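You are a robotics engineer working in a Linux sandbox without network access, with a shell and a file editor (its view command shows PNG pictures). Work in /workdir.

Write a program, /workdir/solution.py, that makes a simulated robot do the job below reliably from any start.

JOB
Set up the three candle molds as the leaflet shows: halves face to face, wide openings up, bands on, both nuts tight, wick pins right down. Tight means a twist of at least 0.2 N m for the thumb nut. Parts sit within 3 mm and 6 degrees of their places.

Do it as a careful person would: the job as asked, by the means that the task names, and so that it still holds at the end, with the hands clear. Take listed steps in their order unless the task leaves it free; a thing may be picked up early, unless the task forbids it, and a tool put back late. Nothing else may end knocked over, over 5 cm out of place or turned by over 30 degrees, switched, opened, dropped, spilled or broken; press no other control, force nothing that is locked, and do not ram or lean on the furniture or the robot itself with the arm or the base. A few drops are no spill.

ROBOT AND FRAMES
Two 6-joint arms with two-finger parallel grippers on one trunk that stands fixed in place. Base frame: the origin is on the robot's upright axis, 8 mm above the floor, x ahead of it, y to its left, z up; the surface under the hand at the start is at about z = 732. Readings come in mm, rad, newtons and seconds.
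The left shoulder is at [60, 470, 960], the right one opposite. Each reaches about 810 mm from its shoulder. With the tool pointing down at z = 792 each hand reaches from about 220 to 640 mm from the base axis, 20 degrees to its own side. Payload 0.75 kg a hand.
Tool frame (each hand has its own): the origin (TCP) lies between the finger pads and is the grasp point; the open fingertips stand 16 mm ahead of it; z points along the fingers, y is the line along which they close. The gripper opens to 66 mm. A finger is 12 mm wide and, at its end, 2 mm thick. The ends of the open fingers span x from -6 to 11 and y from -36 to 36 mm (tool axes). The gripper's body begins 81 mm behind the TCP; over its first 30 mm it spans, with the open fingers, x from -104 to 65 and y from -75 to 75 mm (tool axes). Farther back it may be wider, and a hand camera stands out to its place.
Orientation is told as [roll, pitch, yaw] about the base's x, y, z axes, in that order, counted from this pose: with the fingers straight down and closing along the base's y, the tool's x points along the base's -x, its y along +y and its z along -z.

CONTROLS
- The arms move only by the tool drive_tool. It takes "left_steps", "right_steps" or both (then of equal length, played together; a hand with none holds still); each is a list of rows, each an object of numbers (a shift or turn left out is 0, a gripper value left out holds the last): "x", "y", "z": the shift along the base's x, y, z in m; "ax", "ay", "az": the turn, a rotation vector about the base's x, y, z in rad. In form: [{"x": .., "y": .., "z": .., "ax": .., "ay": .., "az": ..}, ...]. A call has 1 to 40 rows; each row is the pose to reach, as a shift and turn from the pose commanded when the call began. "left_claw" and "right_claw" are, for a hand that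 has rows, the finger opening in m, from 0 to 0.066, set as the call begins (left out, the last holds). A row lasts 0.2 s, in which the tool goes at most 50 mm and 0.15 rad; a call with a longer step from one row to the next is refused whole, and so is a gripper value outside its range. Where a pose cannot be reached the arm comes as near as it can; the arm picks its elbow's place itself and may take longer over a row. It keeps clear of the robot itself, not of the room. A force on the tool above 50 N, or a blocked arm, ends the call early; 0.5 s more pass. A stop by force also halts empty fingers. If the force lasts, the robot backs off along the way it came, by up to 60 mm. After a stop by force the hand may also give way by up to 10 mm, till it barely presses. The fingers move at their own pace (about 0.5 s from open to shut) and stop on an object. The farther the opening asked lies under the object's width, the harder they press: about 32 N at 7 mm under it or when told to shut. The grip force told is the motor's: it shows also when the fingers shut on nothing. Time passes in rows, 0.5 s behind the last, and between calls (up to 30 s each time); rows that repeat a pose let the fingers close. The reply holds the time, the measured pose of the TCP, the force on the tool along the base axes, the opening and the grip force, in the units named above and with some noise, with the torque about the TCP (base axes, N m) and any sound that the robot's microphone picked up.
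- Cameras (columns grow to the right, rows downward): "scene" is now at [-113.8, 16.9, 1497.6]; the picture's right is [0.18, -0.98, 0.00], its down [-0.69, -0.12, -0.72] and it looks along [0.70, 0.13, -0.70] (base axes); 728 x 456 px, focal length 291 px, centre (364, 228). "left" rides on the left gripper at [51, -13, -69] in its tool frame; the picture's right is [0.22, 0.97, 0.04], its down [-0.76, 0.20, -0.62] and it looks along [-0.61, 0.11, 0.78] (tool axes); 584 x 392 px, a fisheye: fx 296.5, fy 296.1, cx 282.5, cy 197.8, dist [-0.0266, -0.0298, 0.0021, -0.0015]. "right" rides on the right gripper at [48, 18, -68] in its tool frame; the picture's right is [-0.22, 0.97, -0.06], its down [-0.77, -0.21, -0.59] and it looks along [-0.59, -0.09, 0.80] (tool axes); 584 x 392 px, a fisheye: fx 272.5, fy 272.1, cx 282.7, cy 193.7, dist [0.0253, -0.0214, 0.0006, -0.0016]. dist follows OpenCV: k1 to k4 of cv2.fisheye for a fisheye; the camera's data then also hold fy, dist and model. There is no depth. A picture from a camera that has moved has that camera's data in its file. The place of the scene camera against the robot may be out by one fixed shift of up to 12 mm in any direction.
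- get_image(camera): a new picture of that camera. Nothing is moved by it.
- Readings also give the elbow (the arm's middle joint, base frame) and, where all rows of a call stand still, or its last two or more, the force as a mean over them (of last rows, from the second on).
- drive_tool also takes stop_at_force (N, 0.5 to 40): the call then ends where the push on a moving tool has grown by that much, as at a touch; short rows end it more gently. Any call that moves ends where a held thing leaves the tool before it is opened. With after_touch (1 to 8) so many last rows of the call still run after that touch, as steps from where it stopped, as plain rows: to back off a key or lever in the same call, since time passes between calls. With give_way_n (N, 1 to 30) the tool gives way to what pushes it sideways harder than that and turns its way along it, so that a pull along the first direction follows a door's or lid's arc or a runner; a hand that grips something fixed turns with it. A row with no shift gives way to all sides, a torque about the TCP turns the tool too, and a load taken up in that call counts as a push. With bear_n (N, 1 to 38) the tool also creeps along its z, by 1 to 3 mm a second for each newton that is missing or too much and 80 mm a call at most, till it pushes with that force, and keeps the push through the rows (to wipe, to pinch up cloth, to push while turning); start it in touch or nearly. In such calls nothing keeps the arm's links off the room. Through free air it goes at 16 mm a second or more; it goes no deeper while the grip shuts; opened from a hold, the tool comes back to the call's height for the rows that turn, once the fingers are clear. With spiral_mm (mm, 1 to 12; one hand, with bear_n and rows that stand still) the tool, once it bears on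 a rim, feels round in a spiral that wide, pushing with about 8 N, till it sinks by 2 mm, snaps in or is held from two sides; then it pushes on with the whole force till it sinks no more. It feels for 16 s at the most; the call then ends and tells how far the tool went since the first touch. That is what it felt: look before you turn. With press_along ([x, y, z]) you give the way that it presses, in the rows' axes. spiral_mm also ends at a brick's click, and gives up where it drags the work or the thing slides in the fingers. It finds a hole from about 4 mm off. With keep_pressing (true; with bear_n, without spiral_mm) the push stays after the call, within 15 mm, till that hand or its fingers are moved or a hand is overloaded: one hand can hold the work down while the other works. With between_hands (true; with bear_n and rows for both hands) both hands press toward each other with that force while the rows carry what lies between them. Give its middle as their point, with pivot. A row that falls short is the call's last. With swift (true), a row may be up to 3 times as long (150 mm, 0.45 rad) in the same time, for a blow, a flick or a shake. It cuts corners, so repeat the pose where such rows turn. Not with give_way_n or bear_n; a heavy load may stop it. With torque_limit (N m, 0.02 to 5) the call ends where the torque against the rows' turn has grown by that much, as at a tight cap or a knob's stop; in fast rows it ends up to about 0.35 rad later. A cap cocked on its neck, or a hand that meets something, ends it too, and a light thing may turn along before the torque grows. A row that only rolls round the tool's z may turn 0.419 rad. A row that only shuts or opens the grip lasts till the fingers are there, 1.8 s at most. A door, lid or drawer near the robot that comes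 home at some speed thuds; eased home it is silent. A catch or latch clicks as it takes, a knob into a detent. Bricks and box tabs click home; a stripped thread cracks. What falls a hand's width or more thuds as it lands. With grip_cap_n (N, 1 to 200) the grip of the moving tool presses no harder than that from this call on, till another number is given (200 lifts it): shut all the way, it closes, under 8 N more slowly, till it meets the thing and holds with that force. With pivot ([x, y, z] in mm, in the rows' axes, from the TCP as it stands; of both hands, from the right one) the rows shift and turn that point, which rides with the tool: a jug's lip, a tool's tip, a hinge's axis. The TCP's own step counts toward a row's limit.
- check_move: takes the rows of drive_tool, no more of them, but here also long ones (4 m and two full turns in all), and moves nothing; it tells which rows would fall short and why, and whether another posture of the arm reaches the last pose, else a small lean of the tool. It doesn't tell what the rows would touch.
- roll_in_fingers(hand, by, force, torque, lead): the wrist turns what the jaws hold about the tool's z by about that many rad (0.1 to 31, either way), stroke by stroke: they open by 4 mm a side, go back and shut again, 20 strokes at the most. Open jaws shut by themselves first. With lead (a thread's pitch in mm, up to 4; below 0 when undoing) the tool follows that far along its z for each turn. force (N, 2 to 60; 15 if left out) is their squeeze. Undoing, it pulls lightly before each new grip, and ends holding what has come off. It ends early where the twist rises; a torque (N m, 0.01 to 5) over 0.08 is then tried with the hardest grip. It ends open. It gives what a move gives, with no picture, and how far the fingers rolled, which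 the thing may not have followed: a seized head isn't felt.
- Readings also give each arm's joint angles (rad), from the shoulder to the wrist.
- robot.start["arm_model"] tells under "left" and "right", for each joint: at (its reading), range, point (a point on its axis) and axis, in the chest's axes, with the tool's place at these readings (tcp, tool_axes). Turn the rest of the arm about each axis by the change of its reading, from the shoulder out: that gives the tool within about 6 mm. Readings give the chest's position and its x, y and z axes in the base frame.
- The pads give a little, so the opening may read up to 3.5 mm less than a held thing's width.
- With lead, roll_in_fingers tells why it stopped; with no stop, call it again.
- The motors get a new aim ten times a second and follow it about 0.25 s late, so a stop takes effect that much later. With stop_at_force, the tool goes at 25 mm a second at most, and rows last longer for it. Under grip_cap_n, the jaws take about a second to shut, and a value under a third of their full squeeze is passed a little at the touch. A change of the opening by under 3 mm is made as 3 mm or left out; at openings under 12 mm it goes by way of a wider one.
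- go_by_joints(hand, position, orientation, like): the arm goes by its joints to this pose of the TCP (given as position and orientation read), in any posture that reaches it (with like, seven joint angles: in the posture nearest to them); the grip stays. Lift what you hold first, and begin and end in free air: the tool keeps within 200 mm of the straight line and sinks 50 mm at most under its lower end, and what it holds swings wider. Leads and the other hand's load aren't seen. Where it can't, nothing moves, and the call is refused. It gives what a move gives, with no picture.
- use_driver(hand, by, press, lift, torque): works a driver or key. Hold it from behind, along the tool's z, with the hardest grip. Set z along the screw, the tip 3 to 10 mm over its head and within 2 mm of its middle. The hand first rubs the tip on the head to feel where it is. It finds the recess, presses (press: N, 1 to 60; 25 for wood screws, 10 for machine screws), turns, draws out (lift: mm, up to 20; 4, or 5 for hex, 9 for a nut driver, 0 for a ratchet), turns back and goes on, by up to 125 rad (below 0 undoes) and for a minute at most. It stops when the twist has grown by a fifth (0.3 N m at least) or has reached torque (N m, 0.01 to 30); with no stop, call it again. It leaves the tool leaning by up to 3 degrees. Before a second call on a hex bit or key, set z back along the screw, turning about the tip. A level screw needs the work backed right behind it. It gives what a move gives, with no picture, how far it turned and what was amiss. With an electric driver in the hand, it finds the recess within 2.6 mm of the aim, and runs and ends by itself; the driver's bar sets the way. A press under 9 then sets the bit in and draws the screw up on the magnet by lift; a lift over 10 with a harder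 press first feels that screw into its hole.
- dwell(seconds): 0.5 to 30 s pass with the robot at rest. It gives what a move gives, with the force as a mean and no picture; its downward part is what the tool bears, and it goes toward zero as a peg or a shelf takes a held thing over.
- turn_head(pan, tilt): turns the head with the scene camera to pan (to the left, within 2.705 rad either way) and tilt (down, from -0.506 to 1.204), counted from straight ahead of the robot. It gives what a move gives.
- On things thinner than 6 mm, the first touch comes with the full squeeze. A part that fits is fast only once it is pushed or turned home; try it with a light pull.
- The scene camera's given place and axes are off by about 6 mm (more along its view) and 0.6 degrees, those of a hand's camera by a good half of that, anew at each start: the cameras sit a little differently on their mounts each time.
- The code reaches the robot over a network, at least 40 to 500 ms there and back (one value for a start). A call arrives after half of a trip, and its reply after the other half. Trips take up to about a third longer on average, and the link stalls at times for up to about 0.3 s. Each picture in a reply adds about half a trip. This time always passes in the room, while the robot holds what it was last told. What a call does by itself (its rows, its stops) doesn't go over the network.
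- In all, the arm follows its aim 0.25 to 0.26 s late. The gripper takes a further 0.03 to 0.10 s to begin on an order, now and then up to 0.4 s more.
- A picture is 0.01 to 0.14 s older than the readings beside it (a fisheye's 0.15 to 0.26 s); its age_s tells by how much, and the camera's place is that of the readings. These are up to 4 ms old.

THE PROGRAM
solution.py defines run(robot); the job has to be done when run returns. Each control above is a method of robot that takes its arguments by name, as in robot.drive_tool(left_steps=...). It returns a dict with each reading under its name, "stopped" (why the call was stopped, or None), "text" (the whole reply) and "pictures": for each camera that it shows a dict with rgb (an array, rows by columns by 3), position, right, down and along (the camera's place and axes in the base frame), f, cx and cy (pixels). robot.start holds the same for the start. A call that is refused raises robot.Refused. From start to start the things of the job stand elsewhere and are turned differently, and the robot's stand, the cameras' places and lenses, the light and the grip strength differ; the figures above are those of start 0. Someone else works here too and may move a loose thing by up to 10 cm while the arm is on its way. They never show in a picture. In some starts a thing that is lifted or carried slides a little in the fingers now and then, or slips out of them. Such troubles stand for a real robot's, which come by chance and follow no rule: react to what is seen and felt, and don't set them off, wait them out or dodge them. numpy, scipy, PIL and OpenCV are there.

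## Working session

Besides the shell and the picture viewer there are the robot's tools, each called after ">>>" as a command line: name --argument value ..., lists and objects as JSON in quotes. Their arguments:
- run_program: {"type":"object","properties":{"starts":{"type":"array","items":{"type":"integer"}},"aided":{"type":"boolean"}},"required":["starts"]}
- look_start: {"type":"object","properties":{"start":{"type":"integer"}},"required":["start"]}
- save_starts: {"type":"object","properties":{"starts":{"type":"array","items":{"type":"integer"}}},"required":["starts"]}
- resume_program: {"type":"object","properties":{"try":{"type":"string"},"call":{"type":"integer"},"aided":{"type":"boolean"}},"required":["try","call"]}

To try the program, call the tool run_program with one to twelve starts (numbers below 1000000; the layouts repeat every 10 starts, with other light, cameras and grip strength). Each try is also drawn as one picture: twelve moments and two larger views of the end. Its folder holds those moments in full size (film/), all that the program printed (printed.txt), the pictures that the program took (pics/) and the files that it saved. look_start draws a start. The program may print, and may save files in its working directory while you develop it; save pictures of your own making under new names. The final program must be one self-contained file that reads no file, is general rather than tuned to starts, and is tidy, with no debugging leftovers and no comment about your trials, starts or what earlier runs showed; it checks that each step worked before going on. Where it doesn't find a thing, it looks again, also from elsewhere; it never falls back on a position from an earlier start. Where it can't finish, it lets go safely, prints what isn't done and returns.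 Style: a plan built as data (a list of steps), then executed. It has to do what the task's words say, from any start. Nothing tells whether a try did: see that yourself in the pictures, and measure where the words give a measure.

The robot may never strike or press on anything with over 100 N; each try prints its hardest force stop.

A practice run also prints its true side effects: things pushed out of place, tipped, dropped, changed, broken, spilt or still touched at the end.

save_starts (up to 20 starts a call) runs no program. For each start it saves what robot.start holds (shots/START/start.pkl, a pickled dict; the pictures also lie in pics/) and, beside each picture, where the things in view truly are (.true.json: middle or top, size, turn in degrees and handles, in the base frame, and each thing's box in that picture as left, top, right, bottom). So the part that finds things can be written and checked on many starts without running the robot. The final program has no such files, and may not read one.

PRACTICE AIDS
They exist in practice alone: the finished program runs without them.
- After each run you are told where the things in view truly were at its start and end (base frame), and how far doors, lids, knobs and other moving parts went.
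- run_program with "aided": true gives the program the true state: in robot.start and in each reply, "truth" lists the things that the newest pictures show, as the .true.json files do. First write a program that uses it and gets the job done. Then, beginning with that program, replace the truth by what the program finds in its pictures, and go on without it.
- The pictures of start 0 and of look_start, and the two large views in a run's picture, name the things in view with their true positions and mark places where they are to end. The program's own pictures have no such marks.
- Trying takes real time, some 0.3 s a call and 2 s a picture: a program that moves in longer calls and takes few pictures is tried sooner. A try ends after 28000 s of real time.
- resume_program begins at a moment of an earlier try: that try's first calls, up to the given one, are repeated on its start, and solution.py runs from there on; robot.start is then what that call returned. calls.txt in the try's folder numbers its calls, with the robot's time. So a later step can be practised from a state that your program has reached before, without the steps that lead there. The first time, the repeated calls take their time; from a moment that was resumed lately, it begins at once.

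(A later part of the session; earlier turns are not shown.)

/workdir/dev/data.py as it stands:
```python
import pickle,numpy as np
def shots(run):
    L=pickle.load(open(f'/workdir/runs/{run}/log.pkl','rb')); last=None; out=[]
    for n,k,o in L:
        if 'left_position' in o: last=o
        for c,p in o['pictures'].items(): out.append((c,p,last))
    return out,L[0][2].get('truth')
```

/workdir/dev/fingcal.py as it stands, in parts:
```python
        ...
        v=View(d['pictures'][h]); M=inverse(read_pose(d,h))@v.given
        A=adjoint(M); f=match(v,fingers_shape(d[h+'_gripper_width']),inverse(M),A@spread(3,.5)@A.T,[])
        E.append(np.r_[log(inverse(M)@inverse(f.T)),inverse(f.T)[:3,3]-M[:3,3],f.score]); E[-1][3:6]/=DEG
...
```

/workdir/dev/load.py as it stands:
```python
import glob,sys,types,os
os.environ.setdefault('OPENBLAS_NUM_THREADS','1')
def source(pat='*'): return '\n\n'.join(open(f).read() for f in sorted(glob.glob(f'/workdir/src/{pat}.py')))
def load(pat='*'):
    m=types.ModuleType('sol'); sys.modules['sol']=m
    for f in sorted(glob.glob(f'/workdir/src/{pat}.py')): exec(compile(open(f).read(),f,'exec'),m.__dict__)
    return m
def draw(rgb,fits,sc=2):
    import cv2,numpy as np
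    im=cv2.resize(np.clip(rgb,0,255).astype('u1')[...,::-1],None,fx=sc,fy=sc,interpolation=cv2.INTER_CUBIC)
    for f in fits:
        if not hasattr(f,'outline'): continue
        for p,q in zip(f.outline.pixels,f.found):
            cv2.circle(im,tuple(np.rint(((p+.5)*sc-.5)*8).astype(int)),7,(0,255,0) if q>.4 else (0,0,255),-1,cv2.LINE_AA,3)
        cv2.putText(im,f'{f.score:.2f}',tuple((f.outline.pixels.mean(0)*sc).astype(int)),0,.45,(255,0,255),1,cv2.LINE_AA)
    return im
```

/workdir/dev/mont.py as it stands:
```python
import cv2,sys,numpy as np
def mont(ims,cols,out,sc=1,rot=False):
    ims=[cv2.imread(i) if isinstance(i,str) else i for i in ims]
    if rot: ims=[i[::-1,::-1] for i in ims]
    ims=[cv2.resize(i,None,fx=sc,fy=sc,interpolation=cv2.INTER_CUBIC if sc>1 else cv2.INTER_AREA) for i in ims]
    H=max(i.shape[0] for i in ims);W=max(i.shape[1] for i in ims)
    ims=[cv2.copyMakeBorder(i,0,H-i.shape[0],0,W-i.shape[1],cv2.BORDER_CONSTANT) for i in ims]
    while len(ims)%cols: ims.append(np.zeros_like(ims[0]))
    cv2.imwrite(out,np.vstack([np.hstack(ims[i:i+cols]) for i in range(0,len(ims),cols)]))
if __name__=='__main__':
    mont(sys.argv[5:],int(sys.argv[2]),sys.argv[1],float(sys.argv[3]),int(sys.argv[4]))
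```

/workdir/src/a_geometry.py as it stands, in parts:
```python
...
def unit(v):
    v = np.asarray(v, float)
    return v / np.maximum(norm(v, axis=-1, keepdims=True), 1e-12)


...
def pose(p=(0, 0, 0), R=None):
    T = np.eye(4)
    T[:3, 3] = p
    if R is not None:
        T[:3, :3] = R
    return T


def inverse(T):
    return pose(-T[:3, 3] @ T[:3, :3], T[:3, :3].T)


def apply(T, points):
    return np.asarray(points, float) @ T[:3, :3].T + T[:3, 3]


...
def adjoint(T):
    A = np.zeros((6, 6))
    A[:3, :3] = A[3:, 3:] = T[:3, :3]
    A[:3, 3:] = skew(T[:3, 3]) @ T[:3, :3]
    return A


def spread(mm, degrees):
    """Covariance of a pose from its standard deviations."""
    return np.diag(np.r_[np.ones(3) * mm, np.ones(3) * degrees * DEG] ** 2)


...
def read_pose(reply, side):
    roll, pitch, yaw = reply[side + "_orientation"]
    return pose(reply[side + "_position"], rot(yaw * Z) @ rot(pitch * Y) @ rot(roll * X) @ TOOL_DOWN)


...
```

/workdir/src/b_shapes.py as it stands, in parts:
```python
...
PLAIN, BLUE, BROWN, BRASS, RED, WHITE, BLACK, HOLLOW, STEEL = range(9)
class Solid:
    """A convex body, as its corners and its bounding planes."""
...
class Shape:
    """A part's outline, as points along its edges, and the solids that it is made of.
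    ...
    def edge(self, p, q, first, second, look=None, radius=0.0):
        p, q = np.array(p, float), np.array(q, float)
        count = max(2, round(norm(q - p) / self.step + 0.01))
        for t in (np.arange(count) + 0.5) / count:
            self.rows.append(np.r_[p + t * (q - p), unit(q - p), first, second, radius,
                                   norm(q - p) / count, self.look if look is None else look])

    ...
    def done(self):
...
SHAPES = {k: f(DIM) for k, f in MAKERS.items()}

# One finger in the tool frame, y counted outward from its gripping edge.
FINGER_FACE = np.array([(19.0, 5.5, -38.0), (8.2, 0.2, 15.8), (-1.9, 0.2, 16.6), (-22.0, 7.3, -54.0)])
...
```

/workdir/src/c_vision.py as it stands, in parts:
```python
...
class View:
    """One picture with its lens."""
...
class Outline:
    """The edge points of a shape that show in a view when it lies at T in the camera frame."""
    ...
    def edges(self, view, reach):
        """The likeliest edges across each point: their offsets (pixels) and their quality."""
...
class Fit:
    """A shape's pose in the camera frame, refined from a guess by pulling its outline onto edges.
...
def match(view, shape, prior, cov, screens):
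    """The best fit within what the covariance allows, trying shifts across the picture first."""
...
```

View /workdir/v/a.png

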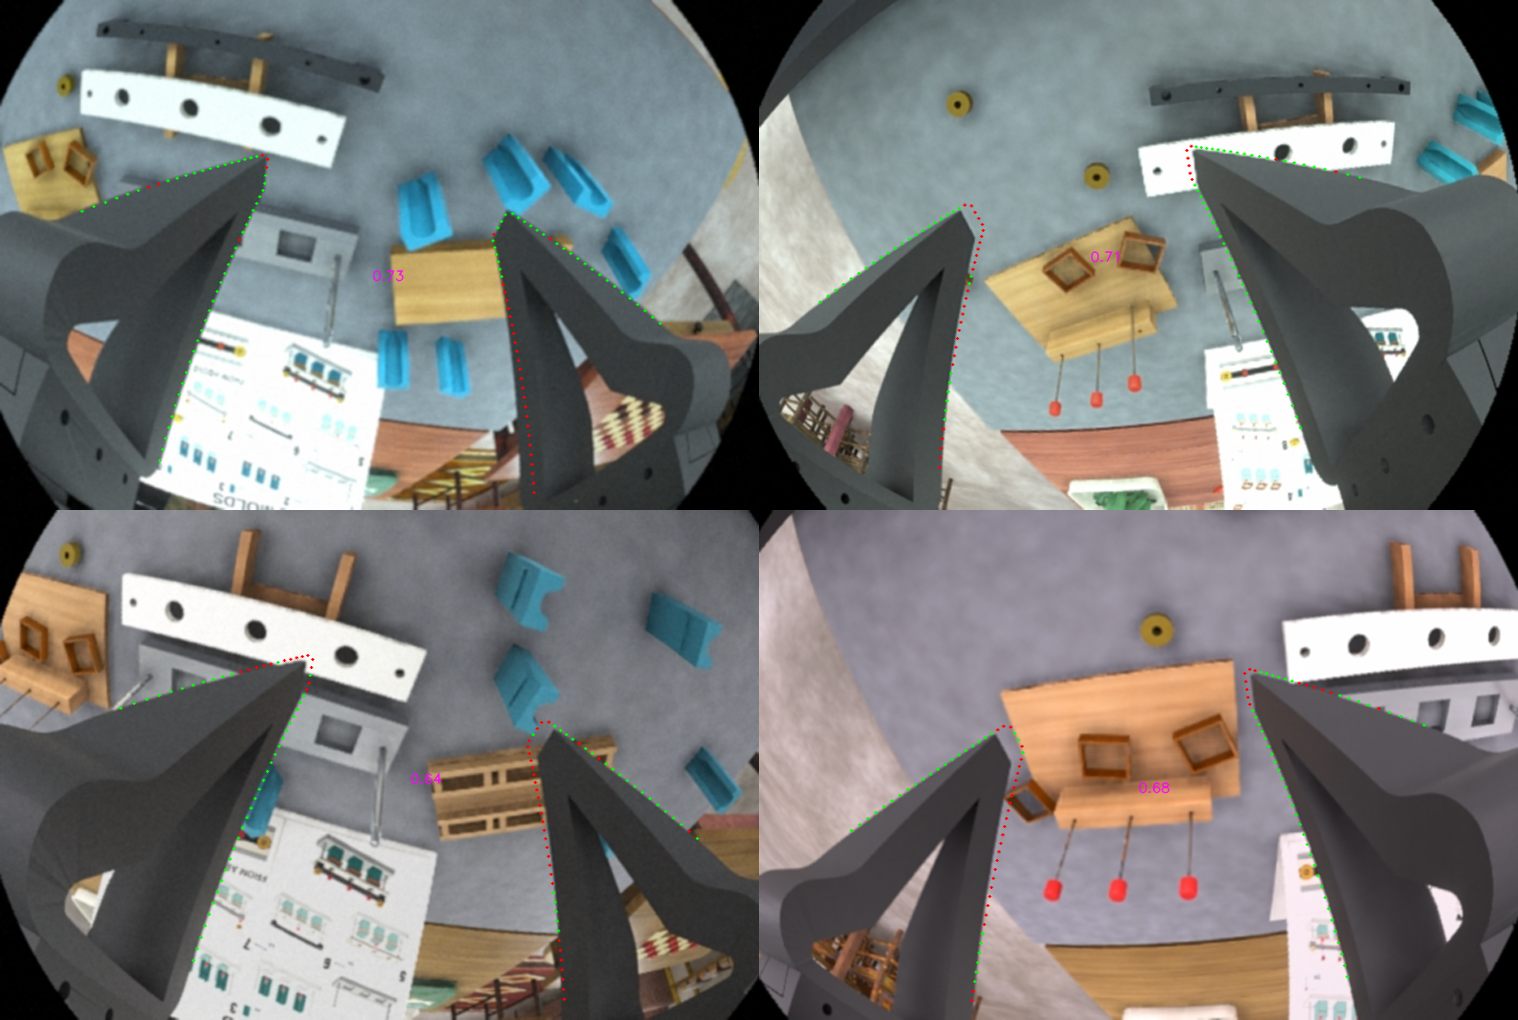

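```bash
cd /workdir; cat > dev/fingfit.py <<'E'
import sys; sys.path.insert(0,'dev')
from load import *; m=load(); from sol import *
from mont import mont; from data import *
np.set_printoptions(precision=2,suppress=True,linewidth=220)
def mk(P,opening):
    shape=Shape(BLACK,2.5)
    for side in (-1,1):
        pts=np.array([(P[0],P[1],P[2]),(P[3],P[1],P[4]),(P[5],P[6],-50),(P[0],P[7],P[2]),(P[8],P[9],-25)])
        b,c,d,e,f=(pts+(0,opening/2,0))*(1,side,1)
        inward=unit((0,-side,-.1))
        shape.step=norm(b-c)/6; shape.edge(b,c,inward,Z)
        shape.step=norm(c-d)/28; shape.edge(c,d,inward,unit((-1,0,.3)))
        shape.step=norm(e-f)/18; shape.edge(e,f,unit((1,0,.2)),unit((0,side,.42)))
    return shape.done()
P=np.array([8.2,.2,15.8,-1.9,16.6,-21,6,1,17,18.])
cams=[]
for s in (0,3,5,8):
    S,T=shots(f'008_start{s}')
    for h in HANDS:
        V=[]
        for w in (66,50,35):
            Q=[(p,r) for c,p,r in S if c==h and abs(r[h+'_gripper_width']-w)<2]
            p=dict(Q[0][0]); p['rgb']=np.mean([q[0]['rgb'] for q in Q],0); V.append((View(p),np.mean([q[1][h+'_gripper_width'] for q in Q])))
        M=inverse(read_pose(Q[0][1],h))@V[-1][0].given
        cams.append([V,inverse(M),inverse(M)])
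n=len(P)
for it,R in enumerate((40,30,20,12,8,5,3,3,3)):
    N=n+6*len(cams); H=np.zeros((N,N)); g=np.zeros(N); H[:n,:n]+=np.eye(n)*.01; rs=[]
    for i,(V,T0,T) in enumerate(cams):
        A=adjoint(inverse(T0)); W=np.linalg.inv(A@spread(2.5,.3)@A.T); sl=slice(n+6*i,n+6*i+6)
        H[sl,sl]+=W; g[sl]-=W@log(inverse(T0)@T)
        for v,w in V:
            sh=mk(P,w); o=Outline(v,sh,T); off,q=o.edges(v,R); r=off[:,0]
            J=np.zeros((len(r),N)); J[:,sl]=o.jacobian
            for k in range(n): J[:,k]=((mk(P+np.eye(n)[k]*.01,w).points-sh.points)[o.index]/.01*o.jacobian[:,:3]).sum(1)
            wt=q[:,0]*o.border/(1+(r/(R/3))**2)/(R/4)**2; H+=(J.T*wt)@J; g+=(J.T*wt)@r; rs.append(r[o.border])
    x=np.linalg.solve(H,g); P+=x[:n]
    for i,c in enumerate(cams): c[2]=c[2]@exp(x[n+6*i:])
    print(np.median(np.abs(np.concatenate(rs))).round(2),P)
for V,T0,T in cams: e=log(T0@inverse(T)); print(e[:3],e[3:]/DEG)
E
python3 dev/fingfit.py
```

```text
5.63 [  8.18   0.35  15.7   -2.05  15.23 -24.61   6.52   1.56  16.4   19.4 ]
0.64 [  7.91   0.3   15.96  -2.22  15.83 -25.76   6.97   1.96  16.26  19.6 ]
0.27 [  7.8    0.24  15.94  -2.14  15.87 -26.19   7.14   2.21  16.15  19.84]
0.23 [  7.83   0.16  15.74  -2.01  15.74 -26.06   7.03   2.28  16.12  19.89]
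0.18 [  7.89   0.11  15.6   -1.91  15.62 -25.75   6.85   2.26  16.13  19.88]
0.14 [  7.98   0.06  15.46  -1.81  15.47 -25.31   6.62   2.18  16.17  19.79]
0.09 [  8.07   0.01  15.31  -1.71  15.29 -25.14   6.54   2.12  16.2   19.74]
0.08 [  8.09  -0.01  15.26  -1.68  15.24 -25.1    6.52   2.11  16.21  19.73]
0.08 [  8.1   -0.01  15.25  -1.67  15.23 -25.09   6.52   2.11  16.21  19.73]
[-2.26  1.91 -3.5 ] [-0.09  0.45  0.41]
[2.13 3.72 1.58] [-0.13 -0.2   0.03]
[-5.32  1.06 -8.59] [ 0.09 -0.05 -0.25]
[-2.47 -0.17  2.88] [-0.04 -0.15  0.02]
[-1.5  -0.39  5.43] [ 0.07 -0.21 -0.01]
[-1.05 -1.81  4.99] [-0.15  0.24 -0.11]
[-0.67 -1.24 -2.7 ] [ 0.18  0.14 -0.12]
[-2.39 -3.92 -1.14] [-0.12 -0.41 -0.02]
```

```bash
cd /workdir; python3 - <<'E'
s=open('src/b_shapes.py').read()
a=s.index("# One finger in the tool frame")
s=s[:a]+'''# One finger in the tool frame, y counted outward from the edge with which it grips.
TIP = np.array([3.2, 0.0, 15.25])
FINGER = (
    [(8.1, 0, 15.25), (-1.7, 0, 15.25), (8.1, 2.1, 15.25), (-1.7, 2.1, 15.25), (19.3, 5.5, -40), (19.3, 26.3, -40),
     (-26.5, 6.9, -54), (-21.5, 26.3, -40), (-21, 7, -81), (-21, 27, -81), (21, 7, -81), (21, 27, -81)],
    [(x, y, z) for y in (6, 27) for x, z in ((19, -38), (26, -44), (28.5, -51), (26, -58), (19, -61))],
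)
FINGERS = {side: [Solid(np.array(piece) * (1, side, 1)) for piece in FINGER] for side in (-1, 1)}


def fingers_shape(opening):
    """The edges of both fingers that a hand camera sees against the background."""
    shape = Shape(BLACK, 2.0)
    corners = np.array([(8.1, 0, 15.25), (-1.67, 0, 15.23), (-25.09, 6.52, -50), (8.1, 2.11, 15.25), (16.21, 19.73, -25)])
    for side in (-1, 1):
        front, back, root, outer, flank = (corners + (0, opening / 2, 0)) * (1, side, 1)
        inward = unit((0, -side, -0.1))
        shape.edge(front, back, inward, Z)
        shape.edge(back, root, inward, unit((-1, 0, 0.35)))
        shape.edge(outer, flank, unit((1, 0, 0.2)), unit((0, side, 0.43)))
    return shape.done()
'''
open('src/b_shapes.py','w').write(s)
s=open('src/c_vision.py').read()
s+='''

def find_mount(shots, given):
    """A hand camera's pose in the tool frame, from (view, opening) pairs that show the fingers."""
    prior = T = inverse(given)
    stiffness = np.linalg.inv(adjoint(given) @ spread(4, 0.25) @ adjoint(given).T)
    shapes = [fingers_shape(opening) for _, opening in shots]
    for reach in (70, 50, 35, 24, 16, 10, 6, 3, 3):
        normal, right = stiffness.copy(), -stiffness @ log(inverse(prior) @ T)
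        for (view, _), shape in zip(shots, shapes):
            outline = Outline(view, shape, T)
            offsets, quality = outline.edges(view, reach)
            weights = quality ** 2 / (1 + (3 * offsets / reach) ** 2)
            offset = np.take_along_axis(offsets, weights.argmax(1)[:, None], 1)[:, 0]
            weighted = outline.jacobian.T * weights.max(1) * outline.border / (reach / 2) ** 2
            normal += weighted @ outline.jacobian
            right += weighted @ offset
        T = T @ exp(np.linalg.solve(normal, right))
    return inverse(T)
'''
open('src/c_vision.py','w').write(s)
E
cat >> dev/data.py <<'E'
KIND={'mold base':'base','mold half':'half','mold band':'band','wick pin':'pin','pouring plate':'plate','pin bridge':'bridge','thumb nut':'nut'}
def true_parts(T):
    from sol import pose,rot,Z,DEG
    b=[t for t in T if t['name']=='mold base'][0]; s=b['size'][0]/300; out=[]
    for t in T:
        if t['name'] not in KIND: continue
        k=KIND[t['name']]; P=pose((*t['centre'][:2],t['centre'][2]-t['size'][2]/2),rot(Z*t['yaw']*DEG))
        if k=='half': P=P@pose((0,-1.5*s,0))
        out.append((k,P,t['tilt']))
    return s,out
E
cat > dev/camposes.py <<'E'
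import sys; sys.path.insert(0,'dev')
from load import *; m=load(); from sol import *
from mont import mont; from data import *; import time
np.set_printoptions(precision=2,suppress=True,linewidth=220)
for st in sys.argv[1:]:
    S,T=shots(f'008_start{st}'); s,parts=true_parts(T); U=lambda T:pose(T[:3,3]/s,T[:3,:3])
    big=Shape(0,1)
    for k,P,tl in parts:
        if tl>3 or k=='pin': continue
        for r in SHAPES[k].rows[::2]:
            r=r.copy(); r[:3]=apply(U(P),r[:3]); r[3:12]=(r[3:12].reshape(3,3)@P[:3,:3].T).ravel(); r[13]*=2; big.rows.append(r)
        big.solids+=[Solid(apply(U(P),x.corners)) for x in SHAPES[k].solids]
    big.done(); out=[]; ims=[]
    for h in HANDS:
        Q=[(View(p),r) for c,p,r in S if c==h]
        M=find_mount([(v,r[h+'_gripper_width']) for v,r in Q if r[h+'_gripper_width']>30][:14],inverse(read_pose(Q[0][1],h))@Q[0][0].given)
        print(h,M[:3,3]-(inverse(read_pose(Q[0][1],h))@Q[0][0].given)[:3,3]); t0=time.time(); sc=[]
        for i,(v,r) in enumerate(Q):
            Tt=read_pose(r,h); w=r[h+'_gripper_width']
            scr=[(Solid(x.corners/s),U(inverse(M)@pose((0,sd*w/2,0)))) for sd in(-1,1) for x in FINGERS[sd]]
            A=adjoint(U(Tt)); cov=A@spread(6,2.5)@A.T; pr=U(inverse(Tt@M))
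            f=max((match(v,big,pose(R=rot(Z*a*DEG))@pr,cov,scr) for a in(-3,0,3)),key=lambda f:f.score)
            f=Fit(v,big,f.T,cov,scr,reach=8); sc.append(f.score)
            C=inverse(f.T); C[:3,3]*=s; out.append(dict(h=h,i=i,C=C,M=M,score=f.score,r={k:x for k,x in r.items() if k not in('pictures','truth')}))
            if i in(5,14): ims.append(draw(v.rgb,[f],1.6))
        print(np.array(sc),time.time()-t0)
    pickle.dump(out,open(f'dev/cam{st}.pkl','wb')); mont(ims,2,f'v/a{st}.png')
E
python3 dev/camposes.py 0 & python3 dev/camposes.py 5; wait
```

```text
left [-3.27 -0.64  4.55]
[0.83 0.83 0.83 0.83 0.84 0.89 0.84 0.82 0.82 0.82 0.81 0.87 0.8  0.89 0.83 0.84 0.83 0.8  0.87 0.84 0.84 0.84 0.84 0.8  0.88 0.81 0.85 0.81 0.83 0.86 0.85 0.95 0.88] 5.848422288894653
right [-1.55 -1.43  4.75]
[0.77 0.83 0.84 0.82 0.8  0.83 0.78 0.83 0.81 0.82 0.79 0.79 0.8  0.84 0.81 0.82 0.83 0.81 0.78 0.8  0.79 0.76 0.78 0.85 0.78 0.73 0.83 0.81 0.79 0.81 0.75 0.86 0.73] 5.194332122802734
left [ 0.69 -2.46 -4.14]
[0.79 0.79 0.79 0.78 0.81 0.89 0.82 0.79 0.81 0.8  0.81 0.84 0.88 0.85 0.82 0.83 0.82 0.86 0.87 0.81 0.87 0.83 0.84 0.71 0.79 0.8  0.89 0.81 0.81 0.73 0.88 0.91 0.86] 6.137160539627075
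right [-3.85  1.08 -1.24]
[0.77 0.82 0.81 0.8  0.8  0.8  0.74 0.74 0.8  0.8  0.8  0.71 0.8  0.84 0.76 0.77 0.78 0.79 0.74 0.79 0.67 0.66 0.72 0.77 0.78 0.8  0.82 0.72 0.82 0.84 0.82 0.8  0.85] 5.959481239318848
```

View /workdir/v/a5.png

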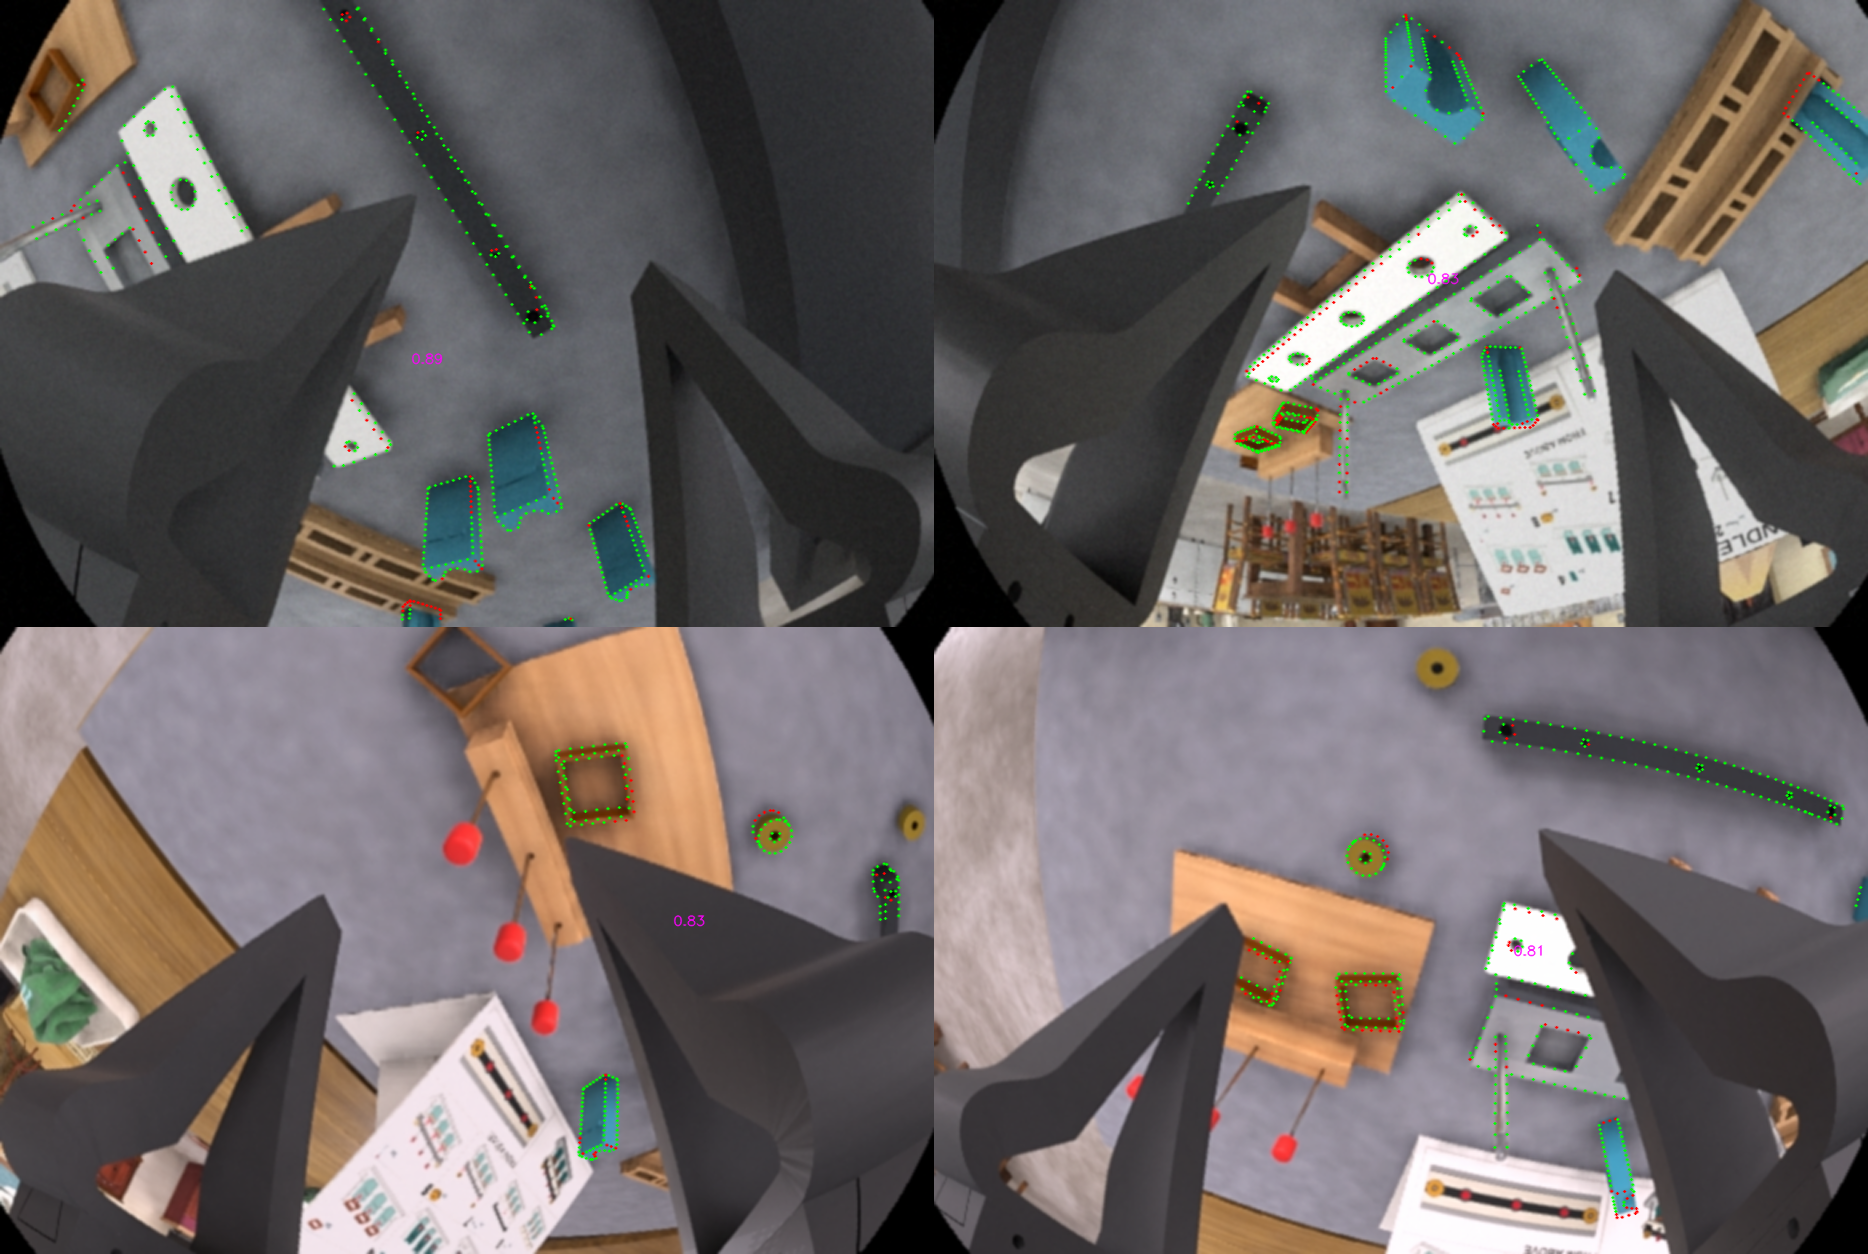

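```bash
cd /workdir; python3 dev/camposes.py 3 >/dev/null & python3 dev/camposes.py 8 > /dev/null; wait
cat > dev/ba.py <<'E'
import sys; sys.path.insert(0,'dev')
from load import *; m=load(); from sol import *
from data import *
np.set_printoptions(precision=2,suppress=True,linewidth=220)
for st in sys.argv[1:]:
    S,T=shots(f'008_start{st}'); s,parts=true_parts(T); U=lambda T:pose(T[:3,3]/s,T[:3,:3])
    parts=[[k,U(P),U(P)] for k,P,tl in parts if tl<4]
    cams=pickle.load(open(f'dev/cam{st}.pkl','rb')); d=dict(DIM); keys=list(d); nk=len(keys)
    for c in cams: c['U']=U(c['C'])
    pics={h:[p for c,p,r in S if c==h] for h in HANDS}
    FS={sd:[Solid(x.corners/s) for x in FINGERS[sd]] for sd in(-1,1)}
    for it,(R,bl) in enumerate(((6,3),(5,2),(4,1.5),(3,1),(3,.8),(3,.8))):
        sh={k:f(d) for k,f in MAKERS.items()}; dP={}
        for k in sh:
            dP[k]=[]
            for j,key in enumerate(keys):
                x=MAKERS[k]({**d,key:d[key]+1e-4})
                if np.abs(x.points-sh[k].points).max()+np.abs(x.radius-sh[k].radius).max()>0: dP[k].append((j,(x.points-sh[k].points)/1e-4,(np.abs(x.radius)-np.abs(sh[k].radius))/1e-4))
        o0=nk+18; c0=o0+6*len(parts); N=c0+6*len(cams); H=np.eye(N)*1e-3; g=np.zeros(N)
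        for j,key in enumerate(keys):
            w=1e4 if key in('bl','st','kt','bh','pt','gf') else 1; H[j,j]+=w; g[j]-=w*(d[key]-DIM[key])
        H[nk:o0,nk:o0]+=np.eye(18)*10
        for i,(k,P0,P) in enumerate(parts):
            W=np.linalg.inv(spread(1,[.03,.03,.5]) if k not in('pin','bridge') else spread([3,3,.4],2)); sl=slice(o0+6*i,o0+6*i+6); H[sl,sl]+=W; g[sl]-=W@log(inverse(P0)@P)
        rs=[]
        for ci,c in enumerate(cams):
            v=View(pics[c['h']][c['i']]); Ci=inverse(c['U']); w=c['r'][c['h']+'_gripper_width']
            fs=[(x,U(inverse(c['M'])@pose((0,sd*w/2,0)))) for sd in(-1,1) for x in FS[sd]]
            for i,(k,P0,P) in enumerate(parts):
                if norm((Ci@P)[:3,3])>420: continue
                o=Outline(v,sh[k],Ci@P,fs+[(x,Ci@Q) for j,(kk,_,Q) in enumerate(parts) if j!=i and kk in('half','plate') for x in sh[kk].solids[:1]])
                if len(o.index)<8: continue
                off,q=o.edges(v,R); pull=q*np.exp(-.5*(off/bl)**2); b=pull.argmax(1); r=off[np.arange(len(b)),b]; f=pull.max(1); wt=o.weight*f/(f+.25)/2
                idx=list(range(o0+6*i,o0+6*i+6))+list(range(c0+6*ci,c0+6*ci+6))+[j for j,_,_ in dP[k]]+[nk+9*(c['h']=='left')+l for l in range(9)]
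                J=np.c_[o.jacobian,-o.jacobian@adjoint(inverse(Ci@P)),np.array([(dp[o.index]*o.jacobian[:,:3]).sum(1)+dr[o.index]*norm(o.jacobian[:,:3],axis=1) for _,dp,dr in dP[k]]).T,(o.looks[:,None]==np.arange(9))&(o.looks[:,None]>0)]
                H[np.ix_(idx,idx)]+=(J.T*wt)@J; g[idx]+=(J.T*wt)@r; rs.append(r[f>.3])
        x=np.linalg.solve(H,g)
        for j,key in enumerate(keys): d[key]+=x[j]
        for i,p in enumerate(parts): p[2]=p[2]@exp(x[o0+6*i:])
        for ci,c in enumerate(cams): c['U']=c['U']@exp(x[c0+6*ci:]); c['H']=H[c0+6*ci:c0+6*ci+6,c0+6*ci:c0+6*ci+6]
    print(st,np.median(np.abs(np.concatenate(rs))).round(2),' '.join(f'{k}={v:.2f}' for k,v in d.items()),x[nk:o0].reshape(2,9),sep='\n')
    print(' '.join(f'{k}{log(inverse(P0)@P)[:3].round(1)}' for k,P0,P in parts))
    for c in cams: c['C']=pose(c['U'][:3,3]*s,c['U'][:3,:3])
    pickle.dump(cams,open(f'dev/camba{st}.pkl','wb'))
E
python3 dev/ba.py 0 3 > /tmp/a & python3 dev/ba.py 5 8 >/tmp/b; wait; cat /tmp/a /tmp/b
```

```text
0
0.3
bl=150.00 bw=36.13 bh=18.00 pitch=84.89 sx=21.75 sy=19.77 stud=134.80 sr=3.87 st=148.00 tr=3.90 hx=21.07 hy=9.55 hh=89.91 hr=10.93 pl=151.26 pw=27.64 pt=8.00 ph=10.35 ps=4.27 ppitch=84.74 pstud=134.77 gl=149.93 gw=8.16 gh=26.33 gf=14.00 g0=122.69 g1=146.81 gs=4.35 gp=2.19 gpitch=84.85 gstud=134.82 dx=24.79 dy=22.57 ix=21.62 iy=19.74 dh=13.09 nr=14.11 ni=3.91 nh=11.67 kr=7.51 kh=14.26 kt=138.00 rr=1.74
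[[ 0.    0.   -0.14 -0.5  -0.41 -0.93 -0.25  0.22 -0.12]
 [ 0.   -0.35 -0.07  0.    0.   -0.95 -0.38  0.3  -0.15]]
base[-0.3 -0.1  1.5] half[ 0.3  0.9 -0.8] half[-0.   0.5  0.3] half[-0.3 -0.1  0.1] half[ 0.1  0.1 -0.1] half[ 0.1 -0.   1. ] half[-0.1 -0.4  0.6] band[-0.1  0.3 -0.5] pin[ 0.1 -2.1 -0.6] band[ 0.4 -0.1 -0.6] pin[-0.  -2.  -0.5] band[-0.1 -0.5  1. ] pin[ 0.4 -1.   0.2] plate[0.1 0.3 0.1] bridge[ 0.  -0.4  0.1] nut[ 0.3 -0.1  2.4]
3
0.25
bl=150.00 bw=36.19 bh=18.00 pitch=84.94 sx=21.59 sy=19.65 stud=134.94 sr=3.99 st=148.00 tr=4.01 hx=20.99 hy=9.60 hh=90.11 hr=10.96 pl=150.14 pw=26.54 pt=8.00 ph=10.51 ps=4.37 ppitch=84.79 pstud=134.74 gl=150.72 gw=8.46 gh=26.79 gf=14.00 g0=122.68 g1=146.92 gs=4.35 gp=2.37 gpitch=84.79 gstud=134.76 dx=23.29 dy=21.84 ix=23.52 iy=21.60 dh=13.48 nr=13.92 ni=4.02 nh=11.04 kr=7.31 kh=13.81 kt=138.00 rr=1.51
[[ 0.   -0.3   0.25 -0.18 -0.12 -0.31 -0.73  0.04 -0.1 ]
 [ 0.   -0.34  0.   -0.03  0.   -0.08 -0.71  0.31 -0.12]]
base[-0.2  0.3  2.4] half[0.4 0.2 0.1] half[-0.2 -0.9 -0.2] half[-0.3  0.3  0.2] half[-0.1 -0.3  0.3] half[-0.2  0.6  0.6] half[ 0.2 -0.6  0.2] band[-0.8  0.2 -0.1] pin[-0.8 -1.3 -0.6] band[ 0.6 -0.1  0.6] pin[-1.9 -1.8 -0.4] pin[-1.6 -2.2 -0.5] plate[0.4 0.2 0.6] bridge[-0.1 -0.6  0.1] nut[-0.5 -0.2  4.1]
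5
0.32
bl=150.00 bw=36.16 bh=18.00 pitch=84.84 sx=21.57 sy=19.59 stud=134.66 sr=4.05 st=148.00 tr=4.20 hx=21.00 hy=9.50 hh=89.91 hr=10.90 pl=151.00 pw=27.74 pt=8.00 ph=10.34 ps=4.24 ppitch=84.74 pstud=134.72 gl=150.86 gw=8.80 gh=26.71 gf=14.00 g0=122.38 g1=146.56 gs=4.29 gp=2.09 gpitch=84.41 gstud=134.60 dx=23.71 dy=21.60 ix=23.46 iy=21.80 dh=12.22 nr=13.88 ni=3.77 nh=10.99 kr=7.48 kh=13.49 kt=138.00 rr=1.66
[[ 0.   -0.12  0.31 -0.32 -0.39 -1.15 -0.81  0.12 -0.13]
 [ 0.   -0.24  0.   -0.36  0.   -1.02 -0.82  0.13 -0.14]]
base[-0.5  0.3  1.4] half[-0.2  0.4  0.5] half[0. 0. 0.] half[0.1 0.7 0.5] half[0.3 0.2 0.6] half[ 0.1  0.2 -0.9] half[-0.2  0.1 -0.1] band[-0.3 -0.5 -2.2] pin[-2.6 -1.6 -0. ] band[-0.   0.1 -1.7] pin[-2.4 -1.3  0.1] pin[-2.4 -1.5  0.6] plate[-0.5 -0.8  0. ] bridge[-0.6 -0.3 -0.7] nut[ 0.3 -0.4  2.2]
8
0.23
bl=150.00 bw=36.13 bh=18.00 pitch=84.98 sx=21.56 sy=19.54 stud=134.93 sr=3.87 st=148.00 tr=3.41 hx=20.94 hy=9.43 hh=89.99 hr=10.91 pl=150.37 pw=26.55 pt=8.00 ph=10.48 ps=4.35 ppitch=84.95 pstud=134.95 gl=150.95 gw=8.66 gh=26.48 gf=14.00 g0=122.61 g1=147.06 gs=4.46 gp=2.29 gpitch=85.00 gstud=134.84 dx=24.72 dy=22.89 ix=21.74 iy=19.79 dh=13.53 nr=13.92 ni=3.96 nh=10.72 kr=7.27 kh=13.66 kt=138.00 rr=1.56
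[[ 0.   -0.14 -0.21 -0.26 -0.09 -0.18 -0.88  0.08 -0.03]
 [ 0.   -0.14 -0.11 -0.12  0.   -0.27 -0.79  0.09 -0.04]]
base[-0.3  0.1  2.1] half[-0.2  0.2  0.1] half[0.  0.7 0.4] half[0.6 0.2 0.5] half[0.5 0.4 0.4] half[ 0.5 -0.1  0.7] half[0.3 0.2 0.6] band[-0.   0.4  0.1] pin[-2.2 -0.9 -0.7] band[ 0.2 -0.4  0.3] pin[-2.3 -2.3 -0.7] band[1.2 0.2 0.8] pin[-2.8 -2.  -0.5] plate[-0.2 -0.2  0.5] bridge[-0.1  0.5  0.1] nut[-0.2  0.4  4. ]
```

```bash
cd /workdir && ls -la . src dev v runs | head -150 && wc -l src/* dev/*.py
```

```text
.:
total 40
drwxr-xr-x  9 agent agent 4096 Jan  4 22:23 .
drwxr-xr-x 22 root  root  4096 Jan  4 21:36 ..
drwxr-xr-x  2 agent agent 4096 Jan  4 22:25 dev
drwxr-xr-x  2 agent agent 4096 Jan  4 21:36 pics
drwxr-xr-x 22 agent agent 4096 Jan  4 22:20 runs
drwxr-xr-x 22 agent agent 4096 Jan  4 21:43 shots
-rw-r--r--  1 agent agent 3319 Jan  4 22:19 solution.py
drwxr-xr-x  2 agent agent 4096 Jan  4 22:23 src
drwxr-xr-x  3 agent agent 4096 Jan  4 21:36 start0
drwxr-xr-x  2 agent agent 4096 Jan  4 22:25 v

dev:
total 1264
drwxr-xr-x 2 agent agent   4096 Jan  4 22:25 .
drwxr-xr-x 9 agent agent   4096 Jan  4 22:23 ..
-rw-r--r-- 1 agent agent   3274 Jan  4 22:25 ba.py
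-rw-r--r-- 1 agent agent 138349 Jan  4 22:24 cam0.pkl
-rw-r--r-- 1 agent agent 138397 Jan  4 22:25 cam3.pkl
-rw-r--r-- 1 agent agent 138254 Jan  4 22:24 cam5.pkl
-rw-r--r-- 1 agent agent 138436 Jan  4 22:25 cam8.pkl
-rw-r--r-- 1 agent agent 170529 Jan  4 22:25 camba0.pkl
-rw-r--r-- 1 agent agent 170577 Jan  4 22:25 camba3.pkl
-rw-r--r-- 1 agent agent 170434 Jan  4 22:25 camba5.pkl
-rw-r--r-- 1 agent agent 170616 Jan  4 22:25 camba8.pkl
-rw-r--r-- 1 agent agent   1756 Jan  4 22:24 camposes.py
-rw-r--r-- 1 agent agent    821 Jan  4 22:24 data.py
-rw-r--r-- 1 agent agent    736 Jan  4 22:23 fingcal.py
-rw-r--r-- 1 agent agent   2111 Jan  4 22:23 fingfit.py
-rw-r--r-- 1 agent agent    911 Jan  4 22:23 load.py
-rw-r--r-- 1 agent agent    711 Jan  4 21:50 mont.py
-rw-r--r-- 1 agent agent   1395 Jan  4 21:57 ortho.py
-rw-r--r-- 1 agent agent    749 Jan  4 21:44 truth.py
-rw-r--r-- 1 agent agent   2511 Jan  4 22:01 xlib.py

runs:
total 88
drwxr-xr-x 22 agent agent 4096 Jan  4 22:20 .
drwxr-xr-x  9 agent agent 4096 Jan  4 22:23 ..
drwxr-xr-x  3 agent agent 4096 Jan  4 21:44 002_start1
drwxr-xr-x  4 agent agent 4096 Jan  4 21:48 003_start0
drwxr-xr-x  4 agent agent 4096 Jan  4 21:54 004_start0
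drwxr-xr-x  4 agent agent 4096 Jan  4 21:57 005_start0
drwxr-xr-x  4 agent agent 4096 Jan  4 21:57 005_start1
drwxr-xr-x  4 agent agent 4096 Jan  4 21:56 005_start2
drwxr-xr-x  4 agent agent 4096 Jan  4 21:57 005_start3
drwxr-xr-x  4 agent agent 4096 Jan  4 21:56 005_start4
drwxr-xr-x  4 agent agent 4096 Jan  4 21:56 005_start5
drwxr-xr-x  4 agent agent 4096 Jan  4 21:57 005_start6
drwxr-xr-x  4 agent agent 4096 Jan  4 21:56 005_start7
drwxr-xr-x  4 agent agent 4096 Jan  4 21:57 005_start8
drwxr-xr-x  4 agent agent 4096 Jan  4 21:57 005_start9
drwxr-xr-x  4 agent agent 4096 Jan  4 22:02 006_start0
drwxr-xr-x  4 agent agent 4096 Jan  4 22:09 007_start0
drwxr-xr-x  4 agent agent 4096 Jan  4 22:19 008_start0
drwxr-xr-x  4 agent agent 4096 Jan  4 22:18 008_start3
drwxr-xr-x  4 agent agent 4096 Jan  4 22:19 008_start5
drwxr-xr-x  4 agent agent 4096 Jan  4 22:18 008_start8
drwxr-xr-x  4 agent agent 4096 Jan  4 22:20 009_start15

src:
total 36
drwxr-xr-x 2 agent agent  4096 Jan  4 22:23 .
drwxr-xr-x 9 agent agent  4096 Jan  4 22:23 ..
-rw-r--r-- 1 agent agent  4538 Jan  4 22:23 a_geometry.py
-rw-r--r-- 1 agent agent  8075 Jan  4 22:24 b_shapes.py
-rw-r--r-- 1 agent agent 11984 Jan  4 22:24 c_vision.py

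v:
total 18560
drwxr-xr-x 2 agent agent    4096 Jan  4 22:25 .
drwxr-xr-x 9 agent agent    4096 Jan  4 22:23 ..
-rw-r--r-- 1 agent agent 1803018 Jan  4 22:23 a.png
-rw-r--r-- 1 agent agent 2710807 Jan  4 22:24 a0.png
-rw-r--r-- 1 agent agent 2552944 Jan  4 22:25 a3.png
-rw-r--r-- 1 agent agent 2515069 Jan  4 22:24 a5.png
-rw-r--r-- 1 agent agent 2702707 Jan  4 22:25 a8.png
-rw-r--r-- 1 agent agent 4037682 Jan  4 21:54 b.png
-rw-r--r-- 1 agent agent 2659122 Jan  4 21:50 c.png
  151 src/a_geometry.py
  179 src/b_shapes.py
  212 src/c_vision.py
   44 dev/ba.py
   27 dev/camposes.py
   17 dev/data.py
   13 dev/fingcal.py
   40 dev/fingfit.py
   16 dev/load.py
   11 dev/mont.py
   24 dev/ortho.py
   18 dev/truth.py
   43 dev/xlib.py
  795 total
```

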